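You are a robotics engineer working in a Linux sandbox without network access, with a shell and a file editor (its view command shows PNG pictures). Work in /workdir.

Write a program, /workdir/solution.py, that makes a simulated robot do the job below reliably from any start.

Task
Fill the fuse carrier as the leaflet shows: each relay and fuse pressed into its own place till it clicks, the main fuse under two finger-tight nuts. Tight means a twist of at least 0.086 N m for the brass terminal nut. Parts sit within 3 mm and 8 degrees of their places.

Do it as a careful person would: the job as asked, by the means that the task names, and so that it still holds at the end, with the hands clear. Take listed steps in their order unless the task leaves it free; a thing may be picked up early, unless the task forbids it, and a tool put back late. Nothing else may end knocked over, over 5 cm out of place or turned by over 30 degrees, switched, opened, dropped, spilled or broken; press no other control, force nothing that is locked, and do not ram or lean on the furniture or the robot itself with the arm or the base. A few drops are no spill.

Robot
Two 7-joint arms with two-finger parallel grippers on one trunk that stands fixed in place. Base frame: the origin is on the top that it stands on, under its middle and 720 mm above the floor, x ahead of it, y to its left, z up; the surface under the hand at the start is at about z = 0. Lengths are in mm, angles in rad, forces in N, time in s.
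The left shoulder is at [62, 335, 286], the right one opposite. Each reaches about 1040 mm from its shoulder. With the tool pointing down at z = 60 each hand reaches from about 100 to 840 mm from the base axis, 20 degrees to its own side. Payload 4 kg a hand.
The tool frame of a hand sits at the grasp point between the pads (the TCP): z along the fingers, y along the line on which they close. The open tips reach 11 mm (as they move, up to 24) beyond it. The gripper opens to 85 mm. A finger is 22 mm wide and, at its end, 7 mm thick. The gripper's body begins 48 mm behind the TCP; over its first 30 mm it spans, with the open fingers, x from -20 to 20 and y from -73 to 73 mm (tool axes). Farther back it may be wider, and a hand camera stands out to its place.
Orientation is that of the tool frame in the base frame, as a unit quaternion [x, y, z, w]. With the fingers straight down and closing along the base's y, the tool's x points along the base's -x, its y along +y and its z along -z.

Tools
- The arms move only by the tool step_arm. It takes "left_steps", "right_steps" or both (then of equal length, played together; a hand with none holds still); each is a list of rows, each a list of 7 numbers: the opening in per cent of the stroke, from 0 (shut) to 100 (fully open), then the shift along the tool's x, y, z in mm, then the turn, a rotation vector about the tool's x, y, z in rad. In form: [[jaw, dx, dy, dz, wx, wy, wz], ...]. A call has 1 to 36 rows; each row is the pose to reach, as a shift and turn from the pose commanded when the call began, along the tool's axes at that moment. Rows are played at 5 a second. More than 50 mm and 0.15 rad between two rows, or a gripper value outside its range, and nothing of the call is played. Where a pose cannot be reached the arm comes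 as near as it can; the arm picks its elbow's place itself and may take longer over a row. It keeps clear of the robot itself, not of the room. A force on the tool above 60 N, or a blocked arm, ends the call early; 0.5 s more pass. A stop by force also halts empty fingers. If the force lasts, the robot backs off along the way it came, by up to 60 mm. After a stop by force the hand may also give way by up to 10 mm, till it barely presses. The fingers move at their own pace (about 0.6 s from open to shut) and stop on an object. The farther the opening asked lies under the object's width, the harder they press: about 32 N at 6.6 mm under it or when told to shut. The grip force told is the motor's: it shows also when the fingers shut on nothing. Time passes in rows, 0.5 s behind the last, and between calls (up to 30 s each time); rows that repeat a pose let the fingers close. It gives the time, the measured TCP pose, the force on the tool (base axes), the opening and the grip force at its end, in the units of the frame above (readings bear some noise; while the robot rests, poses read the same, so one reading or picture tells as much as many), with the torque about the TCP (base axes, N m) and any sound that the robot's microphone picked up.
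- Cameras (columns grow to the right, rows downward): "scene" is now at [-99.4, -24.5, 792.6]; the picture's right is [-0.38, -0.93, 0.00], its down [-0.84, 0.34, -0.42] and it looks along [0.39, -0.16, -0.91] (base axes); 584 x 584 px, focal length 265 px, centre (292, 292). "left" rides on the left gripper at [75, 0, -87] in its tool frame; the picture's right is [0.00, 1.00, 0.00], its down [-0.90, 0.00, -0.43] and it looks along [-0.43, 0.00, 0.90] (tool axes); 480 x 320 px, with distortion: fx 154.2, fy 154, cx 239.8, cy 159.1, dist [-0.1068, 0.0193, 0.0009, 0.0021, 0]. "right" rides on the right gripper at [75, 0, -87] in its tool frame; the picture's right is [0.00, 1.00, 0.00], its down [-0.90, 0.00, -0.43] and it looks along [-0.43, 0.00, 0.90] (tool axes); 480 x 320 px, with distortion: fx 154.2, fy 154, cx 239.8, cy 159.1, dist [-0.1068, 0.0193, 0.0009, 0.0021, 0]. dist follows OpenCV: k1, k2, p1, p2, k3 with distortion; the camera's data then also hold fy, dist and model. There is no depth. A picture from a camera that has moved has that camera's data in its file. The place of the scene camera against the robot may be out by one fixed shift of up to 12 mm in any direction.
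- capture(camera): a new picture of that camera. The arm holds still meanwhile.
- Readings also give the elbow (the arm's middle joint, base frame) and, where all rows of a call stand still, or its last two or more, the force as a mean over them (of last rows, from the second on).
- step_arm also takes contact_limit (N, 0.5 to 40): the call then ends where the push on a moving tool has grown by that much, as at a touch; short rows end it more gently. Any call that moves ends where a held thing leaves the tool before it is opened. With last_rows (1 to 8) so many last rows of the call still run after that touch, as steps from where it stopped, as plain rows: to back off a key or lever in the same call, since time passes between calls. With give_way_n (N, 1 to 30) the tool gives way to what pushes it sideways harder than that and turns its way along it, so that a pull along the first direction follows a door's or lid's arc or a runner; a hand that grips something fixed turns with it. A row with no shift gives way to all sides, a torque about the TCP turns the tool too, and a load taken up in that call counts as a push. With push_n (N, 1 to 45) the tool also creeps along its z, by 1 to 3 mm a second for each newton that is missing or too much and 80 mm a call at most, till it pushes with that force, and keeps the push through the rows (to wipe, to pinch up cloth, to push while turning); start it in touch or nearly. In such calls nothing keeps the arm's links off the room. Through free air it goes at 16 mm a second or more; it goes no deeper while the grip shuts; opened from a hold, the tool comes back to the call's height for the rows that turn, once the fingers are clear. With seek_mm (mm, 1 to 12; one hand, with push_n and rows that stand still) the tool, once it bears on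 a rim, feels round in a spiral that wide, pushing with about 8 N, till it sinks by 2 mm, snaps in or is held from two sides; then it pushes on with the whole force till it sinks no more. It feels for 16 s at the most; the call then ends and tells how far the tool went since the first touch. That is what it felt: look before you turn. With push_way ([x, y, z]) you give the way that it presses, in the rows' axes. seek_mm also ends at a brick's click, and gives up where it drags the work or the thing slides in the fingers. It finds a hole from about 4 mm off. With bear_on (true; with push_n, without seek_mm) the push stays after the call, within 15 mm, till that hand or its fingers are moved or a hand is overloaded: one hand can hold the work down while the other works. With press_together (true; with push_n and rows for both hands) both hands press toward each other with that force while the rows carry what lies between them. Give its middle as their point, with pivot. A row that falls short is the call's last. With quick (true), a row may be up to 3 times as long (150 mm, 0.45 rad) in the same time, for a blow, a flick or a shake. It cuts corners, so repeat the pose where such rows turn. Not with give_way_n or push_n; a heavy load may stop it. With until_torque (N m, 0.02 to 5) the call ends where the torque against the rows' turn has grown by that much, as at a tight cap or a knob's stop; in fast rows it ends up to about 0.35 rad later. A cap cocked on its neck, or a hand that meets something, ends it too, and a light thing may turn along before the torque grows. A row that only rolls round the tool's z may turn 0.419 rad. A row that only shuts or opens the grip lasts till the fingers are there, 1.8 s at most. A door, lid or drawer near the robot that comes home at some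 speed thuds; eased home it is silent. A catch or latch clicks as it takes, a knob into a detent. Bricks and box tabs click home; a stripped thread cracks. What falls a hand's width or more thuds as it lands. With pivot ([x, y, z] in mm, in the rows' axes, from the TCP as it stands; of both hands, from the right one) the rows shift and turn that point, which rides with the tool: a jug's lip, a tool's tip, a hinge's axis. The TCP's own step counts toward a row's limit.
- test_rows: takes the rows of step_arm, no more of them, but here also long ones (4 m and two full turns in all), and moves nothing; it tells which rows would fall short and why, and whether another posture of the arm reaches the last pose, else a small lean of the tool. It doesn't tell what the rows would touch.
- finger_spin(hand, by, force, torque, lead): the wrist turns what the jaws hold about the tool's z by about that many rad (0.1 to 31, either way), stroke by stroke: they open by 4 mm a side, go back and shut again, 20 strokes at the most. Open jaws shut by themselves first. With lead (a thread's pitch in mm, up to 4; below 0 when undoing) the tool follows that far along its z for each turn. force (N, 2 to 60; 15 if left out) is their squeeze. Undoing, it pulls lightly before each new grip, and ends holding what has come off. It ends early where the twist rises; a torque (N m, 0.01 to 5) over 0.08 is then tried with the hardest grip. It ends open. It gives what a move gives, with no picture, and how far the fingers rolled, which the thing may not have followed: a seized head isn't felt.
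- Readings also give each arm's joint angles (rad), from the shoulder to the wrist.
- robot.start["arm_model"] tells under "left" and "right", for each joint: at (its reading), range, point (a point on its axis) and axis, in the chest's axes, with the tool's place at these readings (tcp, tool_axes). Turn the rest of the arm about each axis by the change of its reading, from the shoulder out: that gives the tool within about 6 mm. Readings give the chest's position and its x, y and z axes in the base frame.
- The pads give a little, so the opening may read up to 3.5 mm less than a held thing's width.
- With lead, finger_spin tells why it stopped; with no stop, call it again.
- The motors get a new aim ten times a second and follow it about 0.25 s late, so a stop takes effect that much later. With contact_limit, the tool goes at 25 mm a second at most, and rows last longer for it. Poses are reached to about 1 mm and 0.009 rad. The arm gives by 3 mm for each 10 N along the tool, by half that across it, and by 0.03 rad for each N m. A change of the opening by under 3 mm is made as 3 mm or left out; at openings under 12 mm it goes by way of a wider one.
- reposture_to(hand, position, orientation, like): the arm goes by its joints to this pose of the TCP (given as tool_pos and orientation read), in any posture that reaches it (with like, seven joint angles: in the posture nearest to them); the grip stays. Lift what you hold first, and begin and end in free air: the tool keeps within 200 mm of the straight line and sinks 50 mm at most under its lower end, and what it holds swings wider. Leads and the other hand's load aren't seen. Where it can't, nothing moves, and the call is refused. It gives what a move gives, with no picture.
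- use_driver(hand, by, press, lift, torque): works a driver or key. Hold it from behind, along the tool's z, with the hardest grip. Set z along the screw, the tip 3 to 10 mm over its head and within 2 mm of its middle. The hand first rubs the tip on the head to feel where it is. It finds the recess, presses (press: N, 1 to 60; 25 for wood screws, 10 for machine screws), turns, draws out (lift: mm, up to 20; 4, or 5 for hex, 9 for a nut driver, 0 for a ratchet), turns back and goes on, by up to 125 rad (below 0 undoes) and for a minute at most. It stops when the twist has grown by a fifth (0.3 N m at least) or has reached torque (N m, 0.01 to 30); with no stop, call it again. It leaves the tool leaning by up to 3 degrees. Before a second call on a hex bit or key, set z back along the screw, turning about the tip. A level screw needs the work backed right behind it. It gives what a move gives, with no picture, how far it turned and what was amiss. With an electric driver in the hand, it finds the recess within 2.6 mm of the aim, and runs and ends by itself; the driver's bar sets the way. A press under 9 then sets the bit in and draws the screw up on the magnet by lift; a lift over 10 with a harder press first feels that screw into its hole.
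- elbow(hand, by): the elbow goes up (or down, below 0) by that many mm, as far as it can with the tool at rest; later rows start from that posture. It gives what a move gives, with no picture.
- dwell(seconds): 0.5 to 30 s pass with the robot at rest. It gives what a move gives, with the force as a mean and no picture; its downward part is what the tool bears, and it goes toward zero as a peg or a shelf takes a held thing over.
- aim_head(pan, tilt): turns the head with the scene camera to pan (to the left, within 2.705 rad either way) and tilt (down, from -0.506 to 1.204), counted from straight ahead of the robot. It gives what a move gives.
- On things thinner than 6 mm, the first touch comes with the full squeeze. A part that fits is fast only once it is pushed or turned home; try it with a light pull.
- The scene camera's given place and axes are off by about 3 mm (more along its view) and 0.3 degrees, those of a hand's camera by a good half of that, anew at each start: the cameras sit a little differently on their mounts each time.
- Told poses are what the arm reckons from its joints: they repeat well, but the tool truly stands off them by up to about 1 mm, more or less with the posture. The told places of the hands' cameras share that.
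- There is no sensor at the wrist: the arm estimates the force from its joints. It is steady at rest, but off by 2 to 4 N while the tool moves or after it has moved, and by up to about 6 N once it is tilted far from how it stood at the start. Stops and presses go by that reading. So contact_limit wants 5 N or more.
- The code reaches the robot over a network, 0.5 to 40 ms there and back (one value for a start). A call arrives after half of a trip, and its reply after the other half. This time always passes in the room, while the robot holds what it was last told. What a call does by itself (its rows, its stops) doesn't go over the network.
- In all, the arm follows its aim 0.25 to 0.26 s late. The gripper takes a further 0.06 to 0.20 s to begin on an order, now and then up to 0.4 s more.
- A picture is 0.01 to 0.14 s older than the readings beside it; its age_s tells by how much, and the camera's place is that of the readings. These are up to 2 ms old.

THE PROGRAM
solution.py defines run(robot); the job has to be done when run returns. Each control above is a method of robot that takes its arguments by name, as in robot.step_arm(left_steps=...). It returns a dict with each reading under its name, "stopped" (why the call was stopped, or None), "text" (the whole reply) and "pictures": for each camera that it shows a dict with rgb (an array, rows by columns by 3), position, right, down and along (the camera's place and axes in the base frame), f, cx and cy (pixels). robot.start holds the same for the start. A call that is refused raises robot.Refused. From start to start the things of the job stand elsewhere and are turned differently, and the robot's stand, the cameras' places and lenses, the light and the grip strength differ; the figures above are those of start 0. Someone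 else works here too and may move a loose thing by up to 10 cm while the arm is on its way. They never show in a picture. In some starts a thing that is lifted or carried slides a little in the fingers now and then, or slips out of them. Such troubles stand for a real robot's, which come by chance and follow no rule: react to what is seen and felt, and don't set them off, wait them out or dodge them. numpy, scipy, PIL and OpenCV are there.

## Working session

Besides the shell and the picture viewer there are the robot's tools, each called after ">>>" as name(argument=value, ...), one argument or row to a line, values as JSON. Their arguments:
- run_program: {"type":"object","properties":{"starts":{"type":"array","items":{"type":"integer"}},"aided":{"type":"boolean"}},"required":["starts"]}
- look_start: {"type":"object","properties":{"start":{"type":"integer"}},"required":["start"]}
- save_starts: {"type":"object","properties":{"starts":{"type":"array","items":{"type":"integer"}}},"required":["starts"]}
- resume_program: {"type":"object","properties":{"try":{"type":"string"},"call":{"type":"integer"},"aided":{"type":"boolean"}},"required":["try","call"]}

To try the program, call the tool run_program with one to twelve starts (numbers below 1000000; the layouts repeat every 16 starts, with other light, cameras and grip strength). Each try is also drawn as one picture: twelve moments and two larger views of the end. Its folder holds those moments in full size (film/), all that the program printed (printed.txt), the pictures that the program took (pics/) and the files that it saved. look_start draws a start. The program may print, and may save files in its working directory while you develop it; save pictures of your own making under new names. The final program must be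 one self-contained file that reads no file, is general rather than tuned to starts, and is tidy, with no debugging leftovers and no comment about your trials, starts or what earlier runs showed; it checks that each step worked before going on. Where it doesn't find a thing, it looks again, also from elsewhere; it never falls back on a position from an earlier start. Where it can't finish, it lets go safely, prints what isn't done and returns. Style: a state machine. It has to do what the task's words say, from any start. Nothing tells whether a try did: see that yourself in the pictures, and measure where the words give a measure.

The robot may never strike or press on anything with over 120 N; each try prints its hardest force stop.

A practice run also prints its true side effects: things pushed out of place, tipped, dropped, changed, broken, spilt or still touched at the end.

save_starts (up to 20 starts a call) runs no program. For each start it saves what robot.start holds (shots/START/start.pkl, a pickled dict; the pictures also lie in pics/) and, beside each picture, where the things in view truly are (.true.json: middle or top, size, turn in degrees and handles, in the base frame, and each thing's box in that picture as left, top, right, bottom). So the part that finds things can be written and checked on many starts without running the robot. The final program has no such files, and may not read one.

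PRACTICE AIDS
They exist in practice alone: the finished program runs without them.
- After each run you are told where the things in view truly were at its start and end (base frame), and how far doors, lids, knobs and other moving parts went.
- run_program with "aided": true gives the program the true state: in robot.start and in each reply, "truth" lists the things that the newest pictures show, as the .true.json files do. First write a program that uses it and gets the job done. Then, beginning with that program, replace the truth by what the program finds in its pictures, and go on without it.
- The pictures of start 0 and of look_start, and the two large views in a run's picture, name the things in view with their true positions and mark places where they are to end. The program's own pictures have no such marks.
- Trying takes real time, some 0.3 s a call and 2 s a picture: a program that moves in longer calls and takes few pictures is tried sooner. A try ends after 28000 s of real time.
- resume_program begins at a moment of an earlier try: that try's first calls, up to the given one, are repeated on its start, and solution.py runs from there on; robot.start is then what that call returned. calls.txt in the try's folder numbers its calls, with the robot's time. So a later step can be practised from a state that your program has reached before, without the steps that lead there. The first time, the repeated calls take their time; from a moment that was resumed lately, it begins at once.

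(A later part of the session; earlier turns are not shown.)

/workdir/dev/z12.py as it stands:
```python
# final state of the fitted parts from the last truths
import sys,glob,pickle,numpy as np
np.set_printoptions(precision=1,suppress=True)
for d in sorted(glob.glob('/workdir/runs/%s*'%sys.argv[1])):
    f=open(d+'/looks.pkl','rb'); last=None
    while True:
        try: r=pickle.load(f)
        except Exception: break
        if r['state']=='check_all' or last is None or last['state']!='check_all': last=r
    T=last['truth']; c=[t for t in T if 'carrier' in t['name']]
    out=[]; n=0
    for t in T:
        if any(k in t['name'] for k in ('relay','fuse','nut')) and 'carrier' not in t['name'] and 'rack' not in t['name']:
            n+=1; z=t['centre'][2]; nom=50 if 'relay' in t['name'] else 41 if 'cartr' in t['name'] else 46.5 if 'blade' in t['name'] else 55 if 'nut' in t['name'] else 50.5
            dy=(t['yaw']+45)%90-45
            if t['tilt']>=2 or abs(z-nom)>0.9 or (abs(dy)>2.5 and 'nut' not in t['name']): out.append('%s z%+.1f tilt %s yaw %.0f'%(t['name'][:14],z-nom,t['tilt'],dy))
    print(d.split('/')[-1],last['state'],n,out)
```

>>> run_program(
  starts=[192,193,194,195,197,198,199,201,202,204,205,206],
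  aided=true,
)

```text
start 192: the program ran to its end; ended at 1820 s after 952 calls; force stops 0; side effects: none; picture: runs/029_start192/film.png
truly, at the start (base frame, mm): main fuse middle [441.0, -340.0, 7.0], turned 94.0 degrees; brass terminal nut middle [426.0, -29.0, 6.0], turned 173.0 degrees; brass terminal nut middle [441.0, 125.0, 6.0], turned -128.0 degrees; black relay middle [366.0, 37.0, 14.0], turned 63.0 degrees; grey relay middle [218.0, 204.0, 14.0], turned -123.0 degrees; black relay middle [166.0, 69.0, 14.0], turned -154.0 degrees; blue relay middle [362.0, 165.0, 14.0], turned 109.0 degrees; pink cartridge fuse middle [269.0, 61.0, 6.0], turned -125.0 degrees; green cartridge fuse middle [280.0, 138.0, 6.0], turned 177.0 degrees; yellow cartridge fuse middle [96.0, -30.0, 6.0], turned -159.0 degrees; green blade fuse middle [73.0, -412.0, 5.0], turned 53.0 degrees; yellow blade fuse middle [372.0, -82.0, 5.0], turned -89.0 degrees; red blade fuse middle [108.0, -83.0, 5.0], turned 40.0 degrees; orange blade fuse middle [354.0, -427.0, 5.0], turned 11.0 degrees; yellow blade fuse middle [131.0, -618.0, 5.0], turned -96.0 degrees; blue blade fuse middle [161.0, -177.0, 5.0], turned -143.0 degrees
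truly, at the end (base frame, mm): main fuse middle [272.0, -281.0, 50.0], turned 90.0 degrees; brass terminal nut middle [247.0, -281.0, 55.0], turned -19.0 degrees; brass terminal nut middle [298.0, -281.0, 55.0], turned -141.0 degrees; black relay middle [313.0, -188.0, 50.0], turned -90.0 degrees; grey relay middle [313.0, -143.0, 50.0], turned -90.0 degrees; black relay middle [313.0, -98.0, 50.0], turned -90.0 degrees; blue relay middle [313.0, -233.0, 50.0], turned -90.0 degrees; pink cartridge fuse middle [318.0, -55.0, 41.0], turned -90.0 degrees; green cartridge fuse middle [273.0, -55.0, 41.0], turned -90.0 degrees; yellow cartridge fuse middle [228.0, -55.0, 41.0], turned -90.0 degrees; green blade fuse middle [238.0, -231.0, 46.0], turned -90.0 degrees; yellow blade fuse middle [239.0, -185.0, 46.0], turned 90.0 degrees; red blade fuse middle [238.0, -139.0, 47.0], turned -90.0 degrees; orange blade fuse middle [238.0, -162.0, 46.0], turned -90.0 degrees; yellow blade fuse middle [238.0, -116.0, 46.0], turned -90.0 degrees; blue blade fuse middle [238.0, -208.0, 46.0], turned -90.0 degrees
blue relay for (40, -59): the fingers end 14 mm short of the part: stopped in row 11 (left hand): the force on the tool changed by as much as was asked; the commanded pose now lies on the row's line, as far along as the tool got
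The carrier is filled.

start 193: the program ran to its end; ended at 1899 s after 985 calls; force stops 0; side effects: none; picture: runs/029_start193/film.png
truly, at the start (base frame, mm): main fuse middle [389.0, -37.0, 7.0], turned 142.0 degrees; brass terminal nut middle [364.0, 96.0, 6.0], turned -164.0 degrees; black relay middle [357.0, 205.0, 14.0], turned 163.0 degrees; grey relay middle [270.0, 307.0, 14.0], turned 4.0 degrees; black relay middle [213.0, 465.0, 14.0], turned -53.0 degrees; blue relay middle [401.0, 312.0, 14.0], turned 78.0 degrees; pink cartridge fuse middle [86.0, 126.0, 6.0], turned 132.0 degrees; green cartridge fuse middle [227.0, 367.0, 6.0], turned -143.0 degrees; yellow cartridge fuse middle [314.0, 363.0, 6.0], turned -177.0 degrees; green blade fuse middle [35.0, -230.0, 5.0], turned 130.0 degrees; yellow blade fuse middle [390.0, 35.0, 5.0], turned 128.0 degrees; red blade fuse middle [139.0, 83.0, 8.0], turned 169.0 degrees; orange blade fuse middle [116.0, -11.0, 5.0], turned -10.0 degrees; yellow blade fuse middle [61.0, -67.0, 5.0], turned -25.0 degrees; blue blade fuse middle [351.0, -226.0, 5.0], turned 31.0 degrees; green blade fuse middle [172.0, -79.0, 11.0], turned -74.0 degrees
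truly, at the end (base frame, mm): main fuse middle [222.0, -32.0, 50.0], turned 90.0 degrees; brass terminal nut middle [248.0, -31.0, 55.0], turned 66.0 degrees; black relay middle [263.0, 152.0, 50.0], turned -90.0 degrees; grey relay middle [263.0, 107.0, 50.0], turned -90.0 degrees; black relay middle [263.0, 62.0, 50.0], turned -90.0 degrees; blue relay middle [263.0, 17.0, 50.0], turned -90.0 degrees; pink cartridge fuse middle [268.0, 195.0, 41.0], turned -90.0 degrees; green cartridge fuse middle [223.0, 195.0, 41.0], turned -90.0 degrees; yellow cartridge fuse middle [178.0, 195.0, 41.0], turned -90.0 degrees; green blade fuse middle [188.0, 157.0, 46.0], turned -90.0 degrees; yellow blade fuse middle [188.0, 134.0, 47.0], turned -90.0 degrees; red blade fuse middle [188.0, 111.0, 46.0], turned -90.0 degrees; orange blade fuse middle [188.0, 88.0, 46.0], turned -90.0 degrees; yellow blade fuse middle [189.0, 65.0, 46.0], turned -90.0 degrees; blue blade fuse middle [189.0, 42.0, 46.0], turned -90.0 degrees; green blade fuse middle [187.0, 19.0, 46.0], turned -90.0 degrees
green blade fuse for (-35, 81): the fingers shut at 9 mm, not at 39
green blade fuse for (-35, -57): no click, 3 mm over the seat
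green blade fuse for (-35, -57): no click, 2 mm over the seat
The carrier is filled.

start 194: the program ran to its end; ended at 1728 s after 904 calls; force stops 0; side effects: none; picture: runs/029_start194/film.png
truly, at the start (base frame, mm): main fuse middle [373.0, -285.0, 7.0], turned -52.0 degrees; brass terminal nut middle [389.0, 37.0, 6.0], turned -2.0 degrees; black relay middle [221.0, 221.0, 14.0], turned -37.0 degrees; grey relay middle [88.0, 45.0, 14.0], turned 70.0 degrees; black relay middle [233.0, 126.0, 14.0], turned -159.0 degrees; blue relay middle [448.0, -58.0, 14.0], turned -66.0 degrees; pink cartridge fuse middle [38.0, 106.0, 6.0], turned -90.0 degrees; green cartridge fuse middle [146.0, 2.0, 6.0], turned -177.0 degrees; yellow cartridge fuse middle [532.0, 117.0, 6.0], turned -43.0 degrees; green blade fuse middle [171.0, -90.0, 5.0], turned -129.0 degrees; yellow blade fuse middle [453.0, -172.0, 5.0], turned -6.0 degrees; red blade fuse middle [21.0, -181.0, 5.0], turned -66.0 degrees; orange blade fuse middle [372.0, -138.0, 5.0], turned 117.0 degrees; yellow blade fuse middle [135.0, -206.0, 5.0], turned -129.0 degrees; blue blade fuse middle [266.0, -474.0, 5.0], turned -90.0 degrees; green blade fuse middle [323.0, -493.0, 5.0], turned -4.0 degrees
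truly, at the end (base frame, mm): main fuse middle [273.0, -182.0, 50.0], turned -90.0 degrees; brass terminal nut middle [298.0, -181.0, 55.0], turned 131.0 degrees; brass terminal nut middle [247.0, -181.0, 55.0], turned 166.0 degrees; black relay middle [313.0, 2.0, 50.0], turned -90.0 degrees; grey relay middle [313.0, -43.0, 50.0], turned -90.0 degrees; black relay middle [313.0, -88.0, 50.0], turned -90.0 degrees; blue relay middle [313.0, -133.0, 50.0], turned -90.0 degrees; pink cartridge fuse middle [318.0, 45.0, 41.0], turned -90.0 degrees; green cartridge fuse middle [273.0, 45.0, 42.0], turned -90.0 degrees; yellow cartridge fuse middle [228.0, 45.0, 42.0], turned -90.0 degrees; green blade fuse middle [238.0, 7.0, 46.0], turned -90.0 degrees; yellow blade fuse middle [238.0, -16.0, 46.0], turned -90.0 degrees; red blade fuse middle [239.0, -39.0, 46.0], turned -90.0 degrees; orange blade fuse middle [238.0, -62.0, 46.0], turned -90.0 degrees; yellow blade fuse middle [238.0, -85.0, 46.0], turned -90.0 degrees; blue blade fuse middle [239.0, -108.0, 46.0], turned -90.0 degrees
orange blade fuse for (-35, 12): the fingers shut at 0 mm, not at 21
orange blade fuse for (-35, 12): there is no room to take it
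orange blade fuse for (-35, 12): the fingers shut at 0 mm, not at 19
The carrier is filled.

start 195: the program ran to its end; ended at 1671 s after 878 calls; force stops 0; side effects: none; picture: runs/029_start195/film.png
truly, at the start (base frame, mm): main fuse middle [412.0, 28.0, 7.0], turned -144.0 degrees; brass terminal nut middle [275.0, 323.0, 6.0], turned 141.0 degrees; brass terminal nut middle [199.0, 420.0, 6.0], turned -133.0 degrees; black relay middle [403.0, 227.0, 14.0], turned -138.0 degrees; grey relay middle [465.0, 374.0, 14.0], turned -140.0 degrees; black relay middle [353.0, 428.0, 14.0], turned 123.0 degrees; blue relay middle [465.0, 445.0, 14.0], turned -50.0 degrees; pink cartridge fuse middle [181.0, 317.0, 6.0], turned 69.0 degrees; green cartridge fuse middle [152.0, 377.0, 6.0], turned 36.0 degrees; yellow cartridge fuse middle [170.0, 212.0, 6.0], turned -35.0 degrees; green blade fuse middle [128.0, -30.0, 5.0], turned 168.0 degrees; yellow blade fuse middle [223.0, -278.0, 5.0], turned 104.0 degrees; red blade fuse middle [154.0, 67.0, 5.0], turned -115.0 degrees; orange blade fuse middle [393.0, -44.0, 5.0], turned 76.0 degrees; yellow blade fuse middle [91.0, -169.0, 5.0], turned 164.0 degrees; blue blade fuse middle [396.0, -107.0, 5.0], turned 167.0 degrees
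truly, at the end (base frame, mm): main fuse middle [272.0, 19.0, 50.0], turned 90.0 degrees; brass terminal nut middle [298.0, 19.0, 55.0], turned 99.0 degrees; brass terminal nut middle [248.0, 19.0, 55.0], turned 22.0 degrees; black relay middle [313.0, 202.0, 50.0], turned -90.0 degrees; grey relay middle [313.0, 157.0, 50.0], turned -90.0 degrees; black relay middle [313.0, 112.0, 50.0], turned -90.0 degrees; blue relay middle [313.0, 67.0, 50.0], turned -90.0 degrees; pink cartridge fuse middle [318.0, 245.0, 41.0], turned -90.0 degrees; green cartridge fuse middle [273.0, 245.0, 41.0], turned -91.0 degrees; yellow cartridge fuse middle [228.0, 245.0, 41.0], turned 90.0 degrees; green blade fuse middle [239.0, 207.0, 46.0], turned -90.0 degrees; yellow blade fuse middle [238.0, 184.0, 46.0], turned -90.0 degrees; red blade fuse middle [239.0, 161.0, 46.0], turned -90.0 degrees; orange blade fuse middle [238.0, 138.0, 46.0], turned -90.0 degrees; yellow blade fuse middle [239.0, 115.0, 46.0], turned -90.0 degrees; blue blade fuse middle [239.0, 92.0, 46.0], turned -90.0 degrees
The carrier is filled.

start 197: the program ran to its end; ended at 1726 s after 894 calls; force stops 0; side effects: none; picture: runs/029_start197/film.png
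truly, at the start (base frame, mm): main fuse middle [385.0, -556.0, 7.0], turned -130.0 degrees; brass terminal nut middle [331.0, 55.0, 6.0], turned 136.0 degrees; black relay middle [391.0, 169.0, 14.0], turned 43.0 degrees; grey relay middle [363.0, -155.0, 14.0], turned 107.0 degrees; black relay middle [80.0, 97.0, 14.0], turned 38.0 degrees; blue relay middle [266.0, 87.0, 14.0], turned -79.0 degrees; pink cartridge fuse middle [255.0, -43.0, 6.0], turned -30.0 degrees; green cartridge fuse middle [158.0, -135.0, 6.0], turned -38.0 degrees; yellow cartridge fuse middle [346.0, -8.0, 6.0], turned 162.0 degrees; yellow blade fuse middle [197.0, -430.0, 9.0], turned -155.0 degrees; red blade fuse middle [422.0, -178.0, 5.0], turned -57.0 degrees; orange blade fuse middle [426.0, -382.0, 5.0], turned -79.0 degrees; yellow blade fuse middle [120.0, -431.0, 5.0], turned -160.0 degrees; blue blade fuse middle [140.0, -613.0, 5.0], turned 48.0 degrees; green blade fuse middle [442.0, -485.0, 5.0], turned 126.0 degrees; leaflet middle [605.0, -283.0, 133.0], turned -84.0 degrees
truly, at the end (base frame, mm): main fuse middle [272.0, -381.0, 50.0], turned 90.0 degrees; brass terminal nut middle [248.0, -381.0, 55.0], turned 17.0 degrees; brass terminal nut middle [299.0, -381.0, 55.0], turned 103.0 degrees; black relay middle [313.0, -198.0, 50.0], turned -90.0 degrees; grey relay middle [313.0, -243.0, 50.0], turned -90.0 degrees; black relay middle [313.0, -288.0, 50.0], turned -90.0 degrees; blue relay middle [313.0, -333.0, 50.0], turned -90.0 degrees; pink cartridge fuse middle [318.0, -155.0, 41.0], turned -90.0 degrees; green cartridge fuse middle [273.0, -155.0, 41.0], turned -90.0 degrees; yellow cartridge fuse middle [228.0, -155.0, 41.0], turned -90.0 degrees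; green blade fuse middle [239.0, -331.0, 46.0], turned -90.0 degrees; yellow blade fuse middle [239.0, -285.0, 46.0], turned -90.0 degrees; red blade fuse middle [239.0, -239.0, 46.0], turned -90.0 degrees; orange blade fuse middle [239.0, -262.0, 47.0], turned -90.0 degrees; yellow blade fuse middle [239.0, -216.0, 46.0], turned -90.0 degrees; blue blade fuse middle [239.0, -308.0, 46.0], turned -90.0 degrees
The carrier is filled.

start 198: the program ran to its end; ended at 1741 s after 962 calls; force stops 0; side effects: none; picture: runs/029_start198/film.png
truly, at the start (base frame, mm): main fuse middle [418.0, -213.0, 7.0], turned 174.0 degrees; brass terminal nut middle [317.0, 316.0, 6.0], turned -163.0 degrees; black relay middle [200.0, 198.0, 14.0], turned 97.0 degrees; grey relay middle [457.0, 7.0, 14.0], turned -140.0 degrees; black relay middle [133.0, 10.0, 14.0], turned 170.0 degrees; blue relay middle [292.0, 253.0, 14.0], turned 72.0 degrees; pink cartridge fuse middle [350.0, 178.0, 6.0], turned -131.0 degrees; green cartridge fuse middle [153.0, 57.0, 6.0], turned -87.0 degrees; yellow cartridge fuse middle [185.0, -90.0, 6.0], turned -171.0 degrees; green blade fuse middle [433.0, -338.0, 5.0], turned 168.0 degrees; yellow blade fuse middle [414.0, -423.0, 5.0], turned 2.0 degrees; red blade fuse middle [367.0, -155.0, 5.0], turned -113.0 degrees; orange blade fuse middle [270.0, -238.0, 6.0], turned -90.0 degrees; yellow blade fuse middle [351.0, -227.0, 10.0], turned -37.0 degrees; blue blade fuse middle [13.0, -219.0, 5.0], turned -148.0 degrees; green blade fuse middle [137.0, -97.0, 5.0], turned -103.0 degrees
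truly, at the end (base frame, mm): main fuse middle [273.0, -181.0, 50.0], turned 90.0 degrees; brass terminal nut middle [247.0, -181.0, 55.0], turned 11.0 degrees; brass terminal nut middle [298.0, -181.0, 55.0], turned 71.0 degrees; black relay middle [313.0, -88.0, 50.0], turned -90.0 degrees; grey relay middle [313.0, -43.0, 50.0], turned -90.0 degrees; black relay middle [313.0, 2.0, 50.0], turned -90.0 degrees; blue relay middle [313.0, -133.0, 50.0], turned -90.0 degrees; pink cartridge fuse middle [318.0, 45.0, 41.0], turned -90.0 degrees; green cartridge fuse middle [273.0, 45.0, 41.0], turned -90.0 degrees; yellow cartridge fuse middle [228.0, 45.0, 41.0], turned -90.0 degrees; green blade fuse middle [238.0, -131.0, 47.0], turned -90.0 degrees; yellow blade fuse middle [238.0, -16.0, 46.0], turned -90.0 degrees; red blade fuse middle [239.0, -39.0, 46.0], turned -90.0 degrees; orange blade fuse middle [238.0, -62.0, 46.0], turned -90.0 degrees; yellow blade fuse middle [238.0, -85.0, 46.0], turned -90.0 degrees; blue blade fuse middle [238.0, -108.0, 46.0], turned -90.0 degrees
The carrier is filled.

start 199: the program ran to its end; ended at 1613 s after 837 calls; force stops 0; side effects: none; picture: runs/029_start199/film.png
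truly, at the start (base frame, mm): main fuse middle [97.0, -636.0, 7.0], turned -154.0 degrees; brass terminal nut middle [114.0, -122.0, 6.0], turned 21.0 degrees; black relay middle [248.0, -5.0, 14.0], turned 133.0 degrees; grey relay middle [356.0, -14.0, 14.0], turned -82.0 degrees; black relay middle [45.0, -133.0, 14.0], turned 144.0 degrees; blue relay middle [287.0, 65.0, 14.0], turned 28.0 degrees; pink cartridge fuse middle [400.0, 51.0, 6.0], turned -20.0 degrees; green cartridge fuse middle [158.0, -4.0, 6.0], turned -106.0 degrees; yellow cartridge fuse middle [133.0, 113.0, 6.0], turned -75.0 degrees; green blade fuse middle [393.0, -420.0, 5.0], turned -132.0 degrees; yellow blade fuse middle [384.0, -296.0, 5.0], turned -50.0 degrees; red blade fuse middle [378.0, -129.0, 5.0], turned -73.0 degrees; orange blade fuse middle [329.0, -649.0, 5.0], turned -22.0 degrees; yellow blade fuse middle [336.0, -455.0, 5.0], turned 64.0 degrees; blue blade fuse middle [-2.0, -468.0, 5.0], turned 104.0 degrees; leaflet middle [537.0, -164.0, 133.0], turned -88.0 degrees
truly, at the end (base frame, mm): main fuse middle [222.0, -332.0, 50.0], turned -90.0 degrees; brass terminal nut middle [248.0, -331.0, 55.0], turned 70.0 degrees; brass terminal nut middle [197.0, -331.0, 55.0], turned -81.0 degrees; black relay middle [263.0, -238.0, 50.0], turned -90.0 degrees; grey relay middle [263.0, -193.0, 50.0], turned -90.0 degrees; black relay middle [263.0, -148.0, 50.0], turned -90.0 degrees; blue relay middle [263.0, -283.0, 50.0], turned -90.0 degrees; pink cartridge fuse middle [268.0, -105.0, 41.0], turned -90.0 degrees; green cartridge fuse middle [223.0, -105.0, 41.0], turned -90.0 degrees; yellow cartridge fuse middle [178.0, -105.0, 41.0], turned -90.0 degrees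; green blade fuse middle [188.0, -281.0, 46.0], turned -90.0 degrees; yellow blade fuse middle [188.0, -166.0, 46.0], turned -90.0 degrees; red blade fuse middle [187.0, -189.0, 46.0], turned -90.0 degrees; orange blade fuse middle [188.0, -212.0, 46.0], turned -90.0 degrees; yellow blade fuse middle [188.0, -235.0, 46.0], turned -90.0 degrees; blue blade fuse middle [188.0, -258.0, 47.0], turned -90.0 degrees
The carrier is filled.

start 201: the program ran to its end; ended at 1649 s after 888 calls; force stops 0; side effects: none; picture: runs/029_start201/film.png
truly, at the start (base frame, mm): main fuse middle [413.0, -346.0, 7.0], turned -53.0 degrees; brass terminal nut middle [98.0, 173.0, 6.0], turned 95.0 degrees; brass terminal nut middle [284.0, 332.0, 6.0], turned 22.0 degrees; black relay middle [420.0, 94.0, 14.0], turned 21.0 degrees; grey relay middle [415.0, 304.0, 14.0], turned -139.0 degrees; black relay middle [289.0, 227.0, 14.0], turned -44.0 degrees; blue relay middle [433.0, -53.0, 14.0], turned 84.0 degrees; pink cartridge fuse middle [183.0, 328.0, 6.0], turned 171.0 degrees; green cartridge fuse middle [358.0, 260.0, 6.0], turned 89.0 degrees; yellow cartridge fuse middle [177.0, 207.0, 6.0], turned -9.0 degrees; green blade fuse middle [182.0, -315.0, 5.0], turned 171.0 degrees; yellow blade fuse middle [429.0, -246.0, 5.0], turned -172.0 degrees; red blade fuse middle [148.0, 44.0, 5.0], turned -80.0 degrees; orange blade fuse middle [157.0, -220.0, 5.0], turned -15.0 degrees; yellow blade fuse middle [426.0, -116.0, 5.0], turned 82.0 degrees; blue blade fuse middle [95.0, -50.0, 5.0], turned -23.0 degrees
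truly, at the end (base frame, mm): main fuse middle [273.0, -132.0, 50.0], turned -90.0 degrees; brass terminal nut middle [247.0, -131.0, 55.0], turned 159.0 degrees; brass terminal nut middle [298.0, -131.0, 55.0], turned -172.0 degrees; black relay middle [313.0, -38.0, 50.0], turned -90.0 degrees; grey relay middle [313.0, 7.0, 50.0], turned -90.0 degrees; black relay middle [313.0, 52.0, 50.0], turned -90.0 degrees; blue relay middle [312.0, -83.0, 50.0], turned -90.0 degrees; pink cartridge fuse middle [318.0, 95.0, 41.0], turned -90.0 degrees; green cartridge fuse middle [273.0, 95.0, 41.0], turned -90.0 degrees; green blade fuse middle [239.0, -81.0, 46.0], turned -90.0 degrees; yellow blade fuse middle [239.0, -35.0, 46.0], turned -90.0 degrees; red blade fuse middle [239.0, 11.0, 46.0], turned -90.0 degrees; orange blade fuse middle [238.0, -12.0, 46.0], turned -90.0 degrees; yellow blade fuse middle [238.0, 34.0, 46.0], turned -90.0 degrees; blue blade fuse middle [239.0, -58.0, 47.0], turned -90.0 degrees; green blade fuse middle [238.0, 57.0, 46.0], turned -90.0 degrees
pink cartridge fuse for (45, 119): the pink cartridge fuse has left the fingers
The carrier is filled.

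start 202: the program ran to its end; ended at 1619 s after 842 calls; force stops 0; side effects: none; picture: runs/029_start202/film.png
truly, at the start (base frame, mm): main fuse middle [6.0, -96.0, 7.0], turned 147.0 degrees; brass terminal nut middle [153.0, 266.0, 6.0], turned 54.0 degrees; brass terminal nut middle [331.0, 464.0, 6.0], turned 36.0 degrees; black relay middle [198.0, 409.0, 14.0], turned -98.0 degrees; grey relay middle [94.0, 195.0, 14.0], turned 115.0 degrees; black relay middle [345.0, 345.0, 14.0], turned 93.0 degrees; blue relay middle [257.0, 345.0, 14.0], turned 58.0 degrees; pink cartridge fuse middle [299.0, 587.0, 6.0], turned 56.0 degrees; green cartridge fuse middle [456.0, 214.0, 6.0], turned 93.0 degrees; yellow cartridge fuse middle [374.0, 393.0, 6.0], turned -4.0 degrees; green blade fuse middle [93.0, 112.0, 5.0], turned -16.0 degrees; yellow blade fuse middle [446.0, 130.0, 5.0], turned -5.0 degrees; red blade fuse middle [373.0, -137.0, 5.0], turned -92.0 degrees; orange blade fuse middle [376.0, -77.0, 5.0], turned -42.0 degrees; yellow blade fuse middle [405.0, -197.0, 5.0], turned -148.0 degrees; blue blade fuse middle [80.0, -227.0, 5.0], turned -72.0 degrees
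truly, at the end (base frame, mm): main fuse middle [272.0, 19.0, 50.0], turned 90.0 degrees; brass terminal nut middle [248.0, 19.0, 55.0], turned 130.0 degrees; brass terminal nut middle [299.0, 19.0, 55.0], turned 8.0 degrees; black relay middle [313.0, 112.0, 50.0], turned -90.0 degrees; grey relay middle [313.0, 157.0, 50.0], turned -90.0 degrees; black relay middle [313.0, 202.0, 50.0], turned -90.0 degrees; blue relay middle [313.0, 67.0, 50.0], turned -90.0 degrees; pink cartridge fuse middle [318.0, 245.0, 41.0], turned -90.0 degrees; green cartridge fuse middle [273.0, 245.0, 41.0], turned -90.0 degrees; yellow cartridge fuse middle [228.0, 245.0, 41.0], turned -90.0 degrees; green blade fuse middle [239.0, 207.0, 46.0], turned -90.0 degrees; yellow blade fuse middle [238.0, 115.0, 47.0], turned -90.0 degrees; red blade fuse middle [239.0, 161.0, 47.0], turned -90.0 degrees; orange blade fuse middle [239.0, 138.0, 47.0], turned -90.0 degrees; yellow blade fuse middle [239.0, 184.0, 46.0], turned -90.0 degrees; blue blade fuse middle [238.0, 92.0, 46.0], turned -90.0 degrees
The carrier is filled.

start 204: the program ran to its end; ended at 1837 s after 963 calls; force stops 0; side effects: none; picture: runs/029_start204/film.png
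truly, at the start (base frame, mm): main fuse middle [22.0, -545.0, 7.0], turned -96.0 degrees; brass terminal nut middle [410.0, -212.0, 6.0], turned -103.0 degrees; brass terminal nut middle [405.0, -119.0, 6.0], turned 113.0 degrees; black relay middle [88.0, -35.0, 14.0], turned 59.0 degrees; grey relay middle [327.0, -20.0, 14.0], turned 10.0 degrees; black relay middle [105.0, -126.0, 14.0], turned 9.0 degrees; blue relay middle [17.0, -84.0, 14.0], turned 2.0 degrees; pink cartridge fuse middle [260.0, 168.0, 6.0], turned 153.0 degrees; green cartridge fuse middle [230.0, 40.0, 6.0], turned -49.0 degrees; yellow cartridge fuse middle [92.0, -257.0, 6.0], turned -158.0 degrees; green blade fuse middle [346.0, -361.0, 5.0], turned 72.0 degrees; yellow blade fuse middle [384.0, -288.0, 5.0], turned 79.0 degrees; red blade fuse middle [37.0, -240.0, 5.0], turned 5.0 degrees; orange blade fuse middle [11.0, -442.0, 5.0], turned -55.0 degrees; yellow blade fuse middle [353.0, -495.0, 5.0], turned -40.0 degrees; blue blade fuse middle [248.0, -644.0, 5.0], turned -165.0 degrees
truly, at the end (base frame, mm): main fuse middle [224.0, -332.0, 50.0], turned -90.0 degrees; brass terminal nut middle [197.0, -331.0, 55.0], turned -49.0 degrees; brass terminal nut middle [248.0, -331.0, 55.0], turned 2.0 degrees; black relay middle [263.0, -238.0, 50.0], turned -90.0 degrees; grey relay middle [263.0, -193.0, 50.0], turned -90.0 degrees; black relay middle [263.0, -148.0, 50.0], turned -90.0 degrees; blue relay middle [263.0, -283.0, 50.0], turned -90.0 degrees; pink cartridge fuse middle [268.0, -105.0, 41.0], turned -90.0 degrees; green cartridge fuse middle [223.0, -105.0, 41.0], turned -90.0 degrees; yellow cartridge fuse middle [178.0, -105.0, 41.0], turned -90.0 degrees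; green blade fuse middle [188.0, -143.0, 46.0], turned -90.0 degrees; yellow blade fuse middle [188.0, -166.0, 46.0], turned -90.0 degrees; red blade fuse middle [188.0, -189.0, 46.0], turned 90.0 degrees; orange blade fuse middle [189.0, -212.0, 46.0], turned -90.0 degrees; yellow blade fuse middle [188.0, -235.0, 46.0], turned -90.0 degrees; blue blade fuse middle [188.0, -258.0, 46.0], turned -90.0 degrees
green cartridge fuse for (0, 119): the green cartridge fuse has left the fingers
red blade fuse for (-35, 35): the red blade fuse has left the fingers
The carrier is filled.

start 205: the program ran to its end; ended at 1662 s after 884 calls; force stops 0; side effects: none; picture: runs/029_start205/film.png
truly, at the start (base frame, mm): main fuse middle [470.0, -236.0, 7.0], turned -59.0 degrees; brass terminal nut middle [313.0, 317.0, 6.0], turned -145.0 degrees; brass terminal nut middle [431.0, 126.0, 6.0], turned 3.0 degrees; black relay middle [138.0, 153.0, 14.0], turned -43.0 degrees; grey relay middle [268.0, 446.0, 14.0], turned -157.0 degrees; black relay middle [370.0, 165.0, 14.0], turned 48.0 degrees; blue relay middle [192.0, 413.0, 14.0], turned 178.0 degrees; pink cartridge fuse middle [445.0, 374.0, 6.0], turned 81.0 degrees; green cartridge fuse middle [350.0, 388.0, 6.0], turned -23.0 degrees; yellow cartridge fuse middle [250.0, 245.0, 6.0], turned 4.0 degrees; green blade fuse middle [106.0, -225.0, 5.0], turned -111.0 degrees; yellow blade fuse middle [143.0, -8.0, 5.0], turned 154.0 degrees; red blade fuse middle [139.0, -165.0, 5.0], turned 85.0 degrees; orange blade fuse middle [387.0, -75.0, 5.0], turned 111.0 degrees; yellow blade fuse middle [391.0, -180.0, 5.0], turned -167.0 degrees; blue blade fuse middle [370.0, -329.0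, 5.0], turned 139.0 degrees
truly, at the end (base frame, mm): main fuse middle [272.0, -82.0, 50.0], turned -90.0 degrees; brass terminal nut middle [247.0, -81.0, 55.0], turned -175.0 degrees; brass terminal nut middle [299.0, -81.0, 55.0], turned 19.0 degrees; black relay middle [313.0, 102.0, 50.0], turned -90.0 degrees; grey relay middle [313.0, 57.0, 50.0], turned -90.0 degrees; black relay middle [313.0, 12.0, 50.0], turned -90.0 degrees; blue relay middle [313.0, -33.0, 50.0], turned -90.0 degrees; pink cartridge fuse middle [318.0, 145.0, 41.0], turned -90.0 degrees; yellow cartridge fuse middle [228.0, 145.0, 41.0], turned -90.0 degrees; green blade fuse middle [239.0, -31.0, 46.0], turned -90.0 degrees; yellow blade fuse middle [238.0, 15.0, 46.0], turned -90.0 degrees; red blade fuse middle [238.0, 61.0, 46.0], turned -90.0 degrees; orange blade fuse middle [239.0, 38.0, 46.0], turned -90.0 degrees; yellow blade fuse middle [239.0, 84.0, 46.0], turned -90.0 degrees; blue blade fuse middle [239.0, -8.0, 46.0], turned -90.0 degrees; green blade fuse middle [239.0, 107.0, 46.0], turned -90.0 degrees
blue relay for (40, -59): no click, 13 mm over the seat
blue relay for (40, -59): no click, 3 mm over the seat
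The carrier is filled.

start 206: the program ran to its end; ended at 1663 s after 928 calls; force stops 0; side effects: none; picture: runs/029_start206/film.png
truly, at the start (base frame, mm): main fuse middle [410.0, -308.0, 7.0], turned -94.0 degrees; brass terminal nut middle [175.0, -197.0, 6.0], turned -3.0 degrees; brass terminal nut middle [374.0, 344.0, 6.0], turned -53.0 degrees; black relay middle [448.0, 38.0, 14.0], turned 136.0 degrees; grey relay middle [156.0, 155.0, 14.0], turned 134.0 degrees; black relay middle [411.0, -46.0, 14.0], turned -77.0 degrees; blue relay middle [320.0, 157.0, 14.0], turned 104.0 degrees; pink cartridge fuse middle [150.0, -114.0, 6.0], turned 61.0 degrees; green cartridge fuse middle [478.0, 203.0, 6.0], turned -21.0 degrees; yellow cartridge fuse middle [148.0, 289.0, 6.0], turned 39.0 degrees; green blade fuse middle [419.0, -229.0, 5.0], turned 23.0 degrees; yellow blade fuse middle [97.0, -84.0, 5.0], turned 52.0 degrees; red blade fuse middle [115.0, -235.0, 5.0], turned 124.0 degrees; orange blade fuse middle [377.0, -161.0, 5.0], turned 5.0 degrees; yellow blade fuse middle [356.0, -469.0, 5.0], turned 79.0 degrees; blue blade fuse middle [453.0, -137.0, 5.0], turned 2.0 degrees
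truly, at the end (base frame, mm): main fuse middle [273.0, -182.0, 50.0], turned -90.0 degrees; brass terminal nut middle [247.0, -181.0, 55.0], turned 160.0 degrees; brass terminal nut middle [298.0, -181.0, 55.0], turned -24.0 degrees; black relay middle [313.0, 2.0, 50.0], turned -90.0 degrees; grey relay middle [313.0, -42.0, 50.0], turned -90.0 degrees; black relay middle [313.0, -88.0, 50.0], turned -90.0 degrees; blue relay middle [313.0, -133.0, 50.0], turned -90.0 degrees; pink cartridge fuse middle [318.0, 45.0, 41.0], turned -90.0 degrees; green cartridge fuse middle [273.0, 45.0, 41.0], turned -90.0 degrees; yellow cartridge fuse middle [228.0, 45.0, 41.0], turned -90.0 degrees; green blade fuse middle [239.0, 7.0, 46.0], turned -90.0 degrees; yellow blade fuse middle [239.0, -85.0, 46.0], turned -90.0 degrees; red blade fuse middle [239.0, -39.0, 46.0], turned -90.0 degrees; orange blade fuse middle [239.0, -62.0, 46.0], turned -90.0 degrees; yellow blade fuse middle [239.0, -16.0, 46.0], turned -90.0 degrees; blue blade fuse middle [238.0, -108.0, 46.0], turned -90.0 degrees
brass nut for (25, -108): the brass nut has left the fingers
blue relay for (40, -59): the blue relay has left the fingers
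The carrier is filled.
```

```bash
cd /workdir && python3 dev/z12.py 029 2>&1 | tail -14 | cut -c1-200; cat dev/lg.sh; grep -n "no click" runs/029_start193/log.txt runs/029_start205/log.txt | cut -c1-160
```

```text
029_start192 check_all 16 []
029_start193 check_all 16 []
029_start194 check_all 16 ['green cartridg z+1.0 tilt 0 yaw 0', 'yellow cartrid z+1.0 tilt 0 yaw 0']
029_start195 check_all 16 []
029_start197 check_all 16 ['grey relay z+0.0 tilt 2 yaw 0']
029_start198 check_all 16 ['black relay z+0.0 tilt 2 yaw 0']
029_start199 check_all 16 []
029_start201 check_all 16 ['blue relay z+0.0 tilt 3 yaw 0']
029_start202 check_all 16 []
029_start204 check_all 16 []
029_start205 check_all 16 ['grey relay z+0.0 tilt 2 yaw 0']
029_start206 check_all 16 ['grey relay z+0.0 tilt 3 yaw 0', 'black relay z+0.0 tilt 2 yaw 0']
#!/bin/bash
# usage: lg.sh run from to  (sim seconds)
awk -v a=$2 -v b=$3 '$1+0>=a && $1+0<=b' /workdir/runs/$1*/log.txt | grep -v "${4:-XXXX}" | sed -E "s/stopped( in row [0-9]+)? \((left|right) hand\):/STOP/; s/the force on the tool changed.*/touch/; s/; the commanded.*//; s/the (left|right) tool went since the first touch/went/; s/[{}']//g; s/ +/ /g; s/\[ /[/g; s/contact_limit: /cl/; s/step_a/s/; s/repost/R/" | cut -c1-${W:-200}
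runs/029_start193/log.txt:1273:1768.0 TROUBLE no click, 3 mm over the seat
runs/029_start193/log.txt:1299:1802.0 TROUBLE no click, 2 mm over the seat
runs/029_start205/log.txt:587: 850.2 TROUBLE no click, 13 mm over the seat
runs/029_start205/log.txt:611: 874.5 TROUBLE no click, 3 mm over the seat
```

```bash
cd /workdir && W=170 dev/lg.sh 029_start193 1735 1880 "R \|look"
```

```text
1735.7 #898 R r 0 [209. 222.1 176.6] gap 43.5 F [2.2 1.9 -0.6] j7 -0.07 span 0.11 off 0.03 dt 1.1
1735.7 grip moved [0.2 -0. 0.2] turned [0. -0. -0.] green blade fuse m0.65 at [234. 271.6 92.6] z[-0.25, -0.49, 0.84] | err [-0. 0.6 -0.4] yaw 145.0 tilt 33 x[0.52, 0.66,
1739.5 #901 s r 13 cl8 [226.2 256.5 117.7] gap 43.5 F [-0.2 0.5 2.3] j7 -0.14
1741.1 #902 s r 3 [226.3 256.4 117.8] gap 28.9 F [-0.2 0.4 2.7] j7 -0.14
1742.4 #903 s l 3 [246.2 288.3 95.8] gap 19.6 F [-0.2 -2.1 3.3] j7 -0.44
1743.8 #904 s l 4 [284.7 337.3 127.4] gap 19.6 F [-0.1 -0.8 3.4] j7 -0.46
1743.8 grip moved [-2.5 0. 1.5] turned [-0. -7.4 -0. ] green blade fuse m0.65 at [236.1 270.6 90.9] z[-0.35, -0.41, 0.84] | err [2.1 -0.4 -2.1] yaw 145.0 tilt 33 x[0.53, 
1743.8 STATE carry step 16 right cpu 131
1743.8 grasp w 29.2 tip [-0. 1.3 8.3] z [0.0, 0.13, -0.99] y [1.0, -0.0, 0.0] False
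1743.8 STATE line_up step 16 right cpu 131
1743.8 grasp w 28.9 tip [-0. 1.3 8.3] z [0.0, 0.13, -0.99] y [1.0, -0.0, 0.0] False
1746.0 #907 R l 0 [326.6 522.1 168.6] gap 19.6 F [0.1 -1.4 2.8] j7 -0.44 span 0.41 off 0.04 dt 2.2
1747.9 #908 R r 0 [323.1 91.4 147.8] gap 28.9 F [0.8 1.3 1.7] j7 -0.33 span 0.43 off 0.01 dt 1.9
1750.2 #909 R r 0 [188.1 17.1 163.8] gap 28.9 F [0.9 1.4 -0.1] j7 -0.44 span 0.54 off 0.01 dt 2.3
1751.3 #910 s r 3 [188.1 17.3 163.7] gap 28.9 F [0.9 1.4 -0.2] j7 -0.44
1751.3 grip moved [0. -0. -0.] turned [-0. -0. -0.] green blade fuse m0.65 at [188.1 19. 131.8] z[-0.0, 0.0, 1.0] | err [0.1 -2. -2.2] yaw 90.0 tilt 8 x[1.0, 0.0, 0.0]
1751.3 carrier [2] [223.2 75.9 42. ] yaw -0.13 mount [0. 0. 0.] [0. 0. 0.] []
1754.9 #912 s r 13 cl10 [187.8 17.3 98.7] gap 28.9 F [2.7 0.5 3. ] j7 -0.59
1754.9 STATE press_home step 16 right cpu 131
1757.0 #913 s r 13 cl6 [187.4 17. 88.7] gap 28.9 F [0.3 0.3 2. ] j7 -0.62 STOP touch
1758.6 #914 s r 5 push_n: 14.0 [187.6 17.1 88.7] gap 28.9 F [-1.4 -2.9 13.4] j7 -0.61
1766.2 #915 s r 10 push_n: 32.0, seek_mm: 4 [186.5 12.5 81. ] gap 28.9 F [0.6 2. 2. ] j7 -0.69 went: [-0.9, -5.0, -7.8] STOP it sank and bears again, or is held from two 
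1768.0 #916 s r 6 push_n: 4.0 [186.5 12.5 81.1] gap 28.9 F [0.6 1.6 5. ] j7 -0.69
1768.0 TROUBLE no click, 3 mm over the seat
1768.0 STATE recover step 16 right cpu 131
1768.9 #917 s r 2 [187.8 16.5 98.9] gap 28.9 F [0.9 -0.4 2.1] j7 -0.58
1770.2 #918 s r 4 [187.5 15.9 161.9] gap 28.9 F [1.2 -0.3 1.1] j7 -0.42
1770.2 STATE carry step 16 right cpu 131
1770.2 grasp w 28.9 tip [-0. 1.3 8.3] z [0.0, 0.13, -0.99] y [1.0, -0.0, 0.0] False
1770.2 STATE line_up step 16 right cpu 131
1770.2 grasp w 28.9 tip [-0. 1.3 8.3] z [0.0, 0.13, -0.99] y [1.0, -0.0, 0.0] False
1770.2 refused Rure_to reposture_to was refused: it found no way there; nothing moved
1774.1 #920 R r 0 [206.1 -2.8 302.6] gap 28.9 F [0.6 1.7 1.4] j7 -1.48 span 1.06 off 0.06 dt 3.9
1777.8 #921 R r 0 [187.8 20.6 163.2] gap 28.9 F [1.1 -1.1 2.5] j7 -2.45 span 0.97 off 0.13 dt 3.7
1779.0 #922 s r 3 [187.7 20.5 163.2] gap 28.9 F [1. -1.1 2.6] j7 -2.45
1779.0 grip moved [-0. 0. -0.] turned [-0. 0. 0.] green blade fuse m0.65 at [187.7 18.8 131.3] z[-0.0, -0.0, 1.0] | blue blade fuse err [-1.3 -23.2 85.3] yaw -90.0 tilt 0
1779.0 carrier [2] [222.8 76.4 42. ] yaw -0.15 mount [0. 0. 0.] [0. 0. 0.] []
1782.6 #924 s r 13 cl10 [187.9 20.5 99.2] gap 28.9 F [1.4 1.7 3.3] j7 -2.37
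1783.7 #925 s r 3 [187.4 21.7 99.2] gap 28.9 F [2.3 2.5 2.7] j7 -2.37
1784.8 #926 s r 3 [187.5 21.6 98.2] gap 28.9 F [0.8 2.7 3. ] j7 -2.37
1784.8 STATE press_home step 16 right cpu 131
1787.0 #927 s r 13 cl6 [187.7 21.9 88.7] gap 28.9 F [1.5 2.3 3.1] j7 -2.37 STOP touch
1788.6 #928 s r 5 push_n: 14.0 [187.8 22. 88.7] gap 28.9 F [0.9 0.7 12.4] j7 -2.37
1790.1 #929 s r 5 push_n: 20.0 [187.8 22. 88.7] gap 28.9 F [-0.4 0.2 21.9] j7 -2.37
1791.6 #930 s r 5 push_n: 26.0 [187.8 22.1 88.6] gap 28.9 F [-0.8 -0.5 26.6] j7 -2.36
1793.2 #931 s r 5 push_n: 32.0 [187.7 25.6 86.8] gap 28.9 F [-1.7 1.4 30.2] j7 -2.36
1800.2 #932 s r 10 push_n: 32.0, seek_mm: 4 [188.2 26.5 80.6] gap 28.9 F [1.9 -1.3 1.6] j7 -2.29 went: [0.2, 1.0, -6.1] STOP it sank and bears again, or is held from two 
1802.0 #933 s r 6 push_n: 4.0 [188.2 26.5 80.6] gap 28.9 F [1.7 -1.8 3.8] j7 -2.29
1802.0 TROUBLE no click, 2 mm over the seat
1802.0 STATE recover step 16 right cpu 131
1802.9 #934 s r 2 [187.8 21.2 98.9] gap 28.9 F [0.7 0. 2.2] j7 -2.34
1804.2 #935 s r 4 [187.5 20.8 162.4] gap 28.9 F [1.4 0. 2.2] j7 -2.42
1804.2 STATE carry step 16 right cpu 131
1804.2 grasp w 28.9 tip [-0. 1.3 8.3] z [0.0, 0.13, -0.99] y [1.0, -0.0, 0.0] False
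1804.2 STATE park step 16 right cpu 131
1811.3 #936 R r 0 [256.3 -10.9 145.9] gap 28.9 F [0.3 0.9 2.2] j7 -2.33 span 0.15 off 0.05 dt 7.1
1812.9 #937 R r 0 [382.2 -59.3 118.8] gap 28.9 F [0. 1.6 0.9] j7 -2.29 span 0.32 off 0.05 dt 1.6
1816.5 #938 s r 13 cl6 [380.6 -58.9 47.9] gap 28.9 F [0.5 0.1 4. ] j7 -2.22
1818.0 #939 s r 3 [380.7 -59. 47.9] gap 40.9 F [0.6 0.1 4.1] j7 -2.22
1819.4 #940 s r 4 [381.3 -58.6 119.5] gap 40.9 F [2.7 0.3 1.1] j7 -2.29
1819.4 STATE inspect step 16 cpu 137
1822.3 #941 R r 0 [456.4 -296.1 335.4] gap 40.9 F [1. 1. 1.] j7 -2.28 span 0.52 off 0.01 dt 2.9
1824.5 #942 R l 0 [427.7 376.8 185.3] gap 19.6 F [1. -0.6 0.8] j7 0.06 span 0.51 off 0.00 dt 2.2
1827.4 #943 R l 0 [380.6 -14.7 173.3] gap 19.6 F [0.8 0.6 0.6] j7 0.77 span 0.84 off 0.01 dt 2.9
1828.7 #944 R l 0 [379.5 -60.4 106.8] gap 19.6 F [2.7 -0.1 1.2] j7 0.94 span 0.22 off 0.01 dt 1.3
1830.4 #945 s l 3 [379.8 -60.3 106.5] gap 85.1 F [2.5 -0.3 1.2] j7 0.94
1832.9 #947 s l 9 [379.7 -59.9 107.1] gap 85.1 F [1.1 0.1 0.3] j7 1.54
1832.9 examine green blade fuse [379.3 -60.1 16. ] -> green blade fuse m0.99 at [376.6 -62.9 4.5] z[0.78, 0.62, 0.0] | brass terminal nut err [128.6 -31.9 -50.5] yaw 66.0
1832.9 STATE pick step 16 cpu 138
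1834.9 #949 s r 2 [456.6 -295.6 335.2] gap 43.5 F [1.3 1.8 1. ] j7 -2.29
1837.4 #950 R l 0 [437.3 120.7 169. ] gap 85.1 F [-1.8 -1.2 1.2] j7 1.52 span 0.62 off 0.02 dt 2.5
1839.9 #951 R r 0 [370.3 -67.9 96.2] gap 43.5 F [-0.1 0.4 1.2] j7 -2.10 span 0.62 off 0.03 dt 2.5
1843.4 #952 s r 13 cl8 [370.7 -67.7 26.3] gap 43.5 F [1.4 -1.1 0.3] j7 -1.96
1845.0 #953 s r 3 [370.4 -67.9 26.5] gap 28.9 F [1.6 0.1 0.2] j7 -1.96
1846.5 #954 s r 5 cl12 [370.7 -67.5 42.2] gap 28.9 F [0.8 -0.6 0.9] j7 -1.99
1847.8 #955 s r 4 [370.3 -68.1 96.1] gap 28.9 F [0.9 1.3 2.4] j7 -2.10
1847.8 STATE carry step 16 right cpu 139
1847.8 grasp w 29.2 tip [-0. 1.7 -5.6] z [-0.0, 0.99, 0.1] y [-1.0, -0.0, 0.0] False
1847.8 STATE hand_over step 16 right cpu 140
1849.8 #956 R l 0 [454.4 241. 202.6] gap 85.1 F [0.4 -0.2 2. ] j7 1.54 span 0.28 off 0.02 dt 2.0
1853.8 #957 R r 0 [282.3 -149.6 291.9] gap 28.9 F [0. 0.3 0.1] j7 -1.16 span 1.11 off 0.03 dt 4.0
1856.8 #958 R r 0 [382.3 -101. 120.4] gap 28.9 F [0.4 1.7 0.7] j7 -0.44 span 0.83 off 0.01 dt 3.0
1858.2 #959 s l 2 [454.7 240.6 201.9] gap 43.1 F [0.6 -0.1 2. ] j7 1.54
1860.4 #960 R l 0 [389.1 152.1 105.5] gap 43.1 F [0.4 0.1 1.4] j7 2.04 span 0.50 off 0.00 dt 2.2
1862.7 #961 R l 0 [359.8 -23.8 196.4] gap 43.1 F [0.6 -0.9 -0.4] j7 2.61 span 0.57 off 0.02 dt 2.3
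1862.7 grip moved [0.2 0. 0.2] turned [0. -0.1 0. ] green blade fuse m0.99 at [375.7 -79.4 114.2] z[-0.16, 0.56, 0.82] | brass terminal nut err [127.7 -48.4 59.2] yaw 66.
1866.7 #964 s l 13 cl8 [371.4 -64. 140.9] gap 43.1 F [1.7 -0.8 2.5] j7 2.51
1868.2 #965 s l 3 [371.5 -64. 140.8] gap 28.9 F [0.3 -0.2 2.4] j7 2.50
1869.7 #966 s r 3 [382.4 -101.1 120.6] gap 39.5 F [-0.6 0.6 1.1] j7 -0.45
1871.1 #967 s r 4 [400.4 -159.3 154.7] gap 39.5 F [-2.7 2.2 -0.2] j7 -0.52
1871.1 grip moved [0. 0. 0.1] turned [-0. 0. 0.] green blade fuse m0.99 at [376. -79.3 114.2] z[-0.16, 0.56, 0.82] | brass terminal nut err [128. -48.3 59.2] yaw 66.0 til
1871.1 STATE carry step 16 left cpu 141
1871.1 grasp w 29.2 tip [0. 0. 7.3] z [-0.0, 0.1, -0.99] y [1.0, -0.0, -0.0] False
1871.1 STATE line_up step 16 left cpu 141
1871.1 grasp w 28.9 tip [0. 0. 7.2] z [-0.0, 0.1, -0.99] y [1.0, -0.0, -0.0] False
1873.3 #970 R r 0 [419.1 -311.2 202.9] gap 39.5 F [-1.1 2.8 0.6] j7 -0.52 span 0.28 off 0.00 dt 2.2
1876.0 #971 R l 0 [188. 16.8 163.1] gap 28.9 F [0.6 -0.4 0.8] j7 2.80 span 0.68 off 0.02 dt 2.7
1877.1 #972 s l 3 [188.2 16.8 162.9] gap 28.9 F [0.5 -0.3 0.6] j7 2.80
1877.1 grip moved [-0. 0. -0.] turned [0. 0. -0.] green blade fuse m0.99 at [188.2 19.1 131.9] z[0.0, 0.0, 1.0] | blue blade fuse err [-0.8 -22.9 85.9] yaw -90.0 tilt 0 W
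1877.1 carrier [2] [222.7 74.6 42. ] yaw -0.10 mount [0. 0. 0.] [0. 0. 0.] []
```

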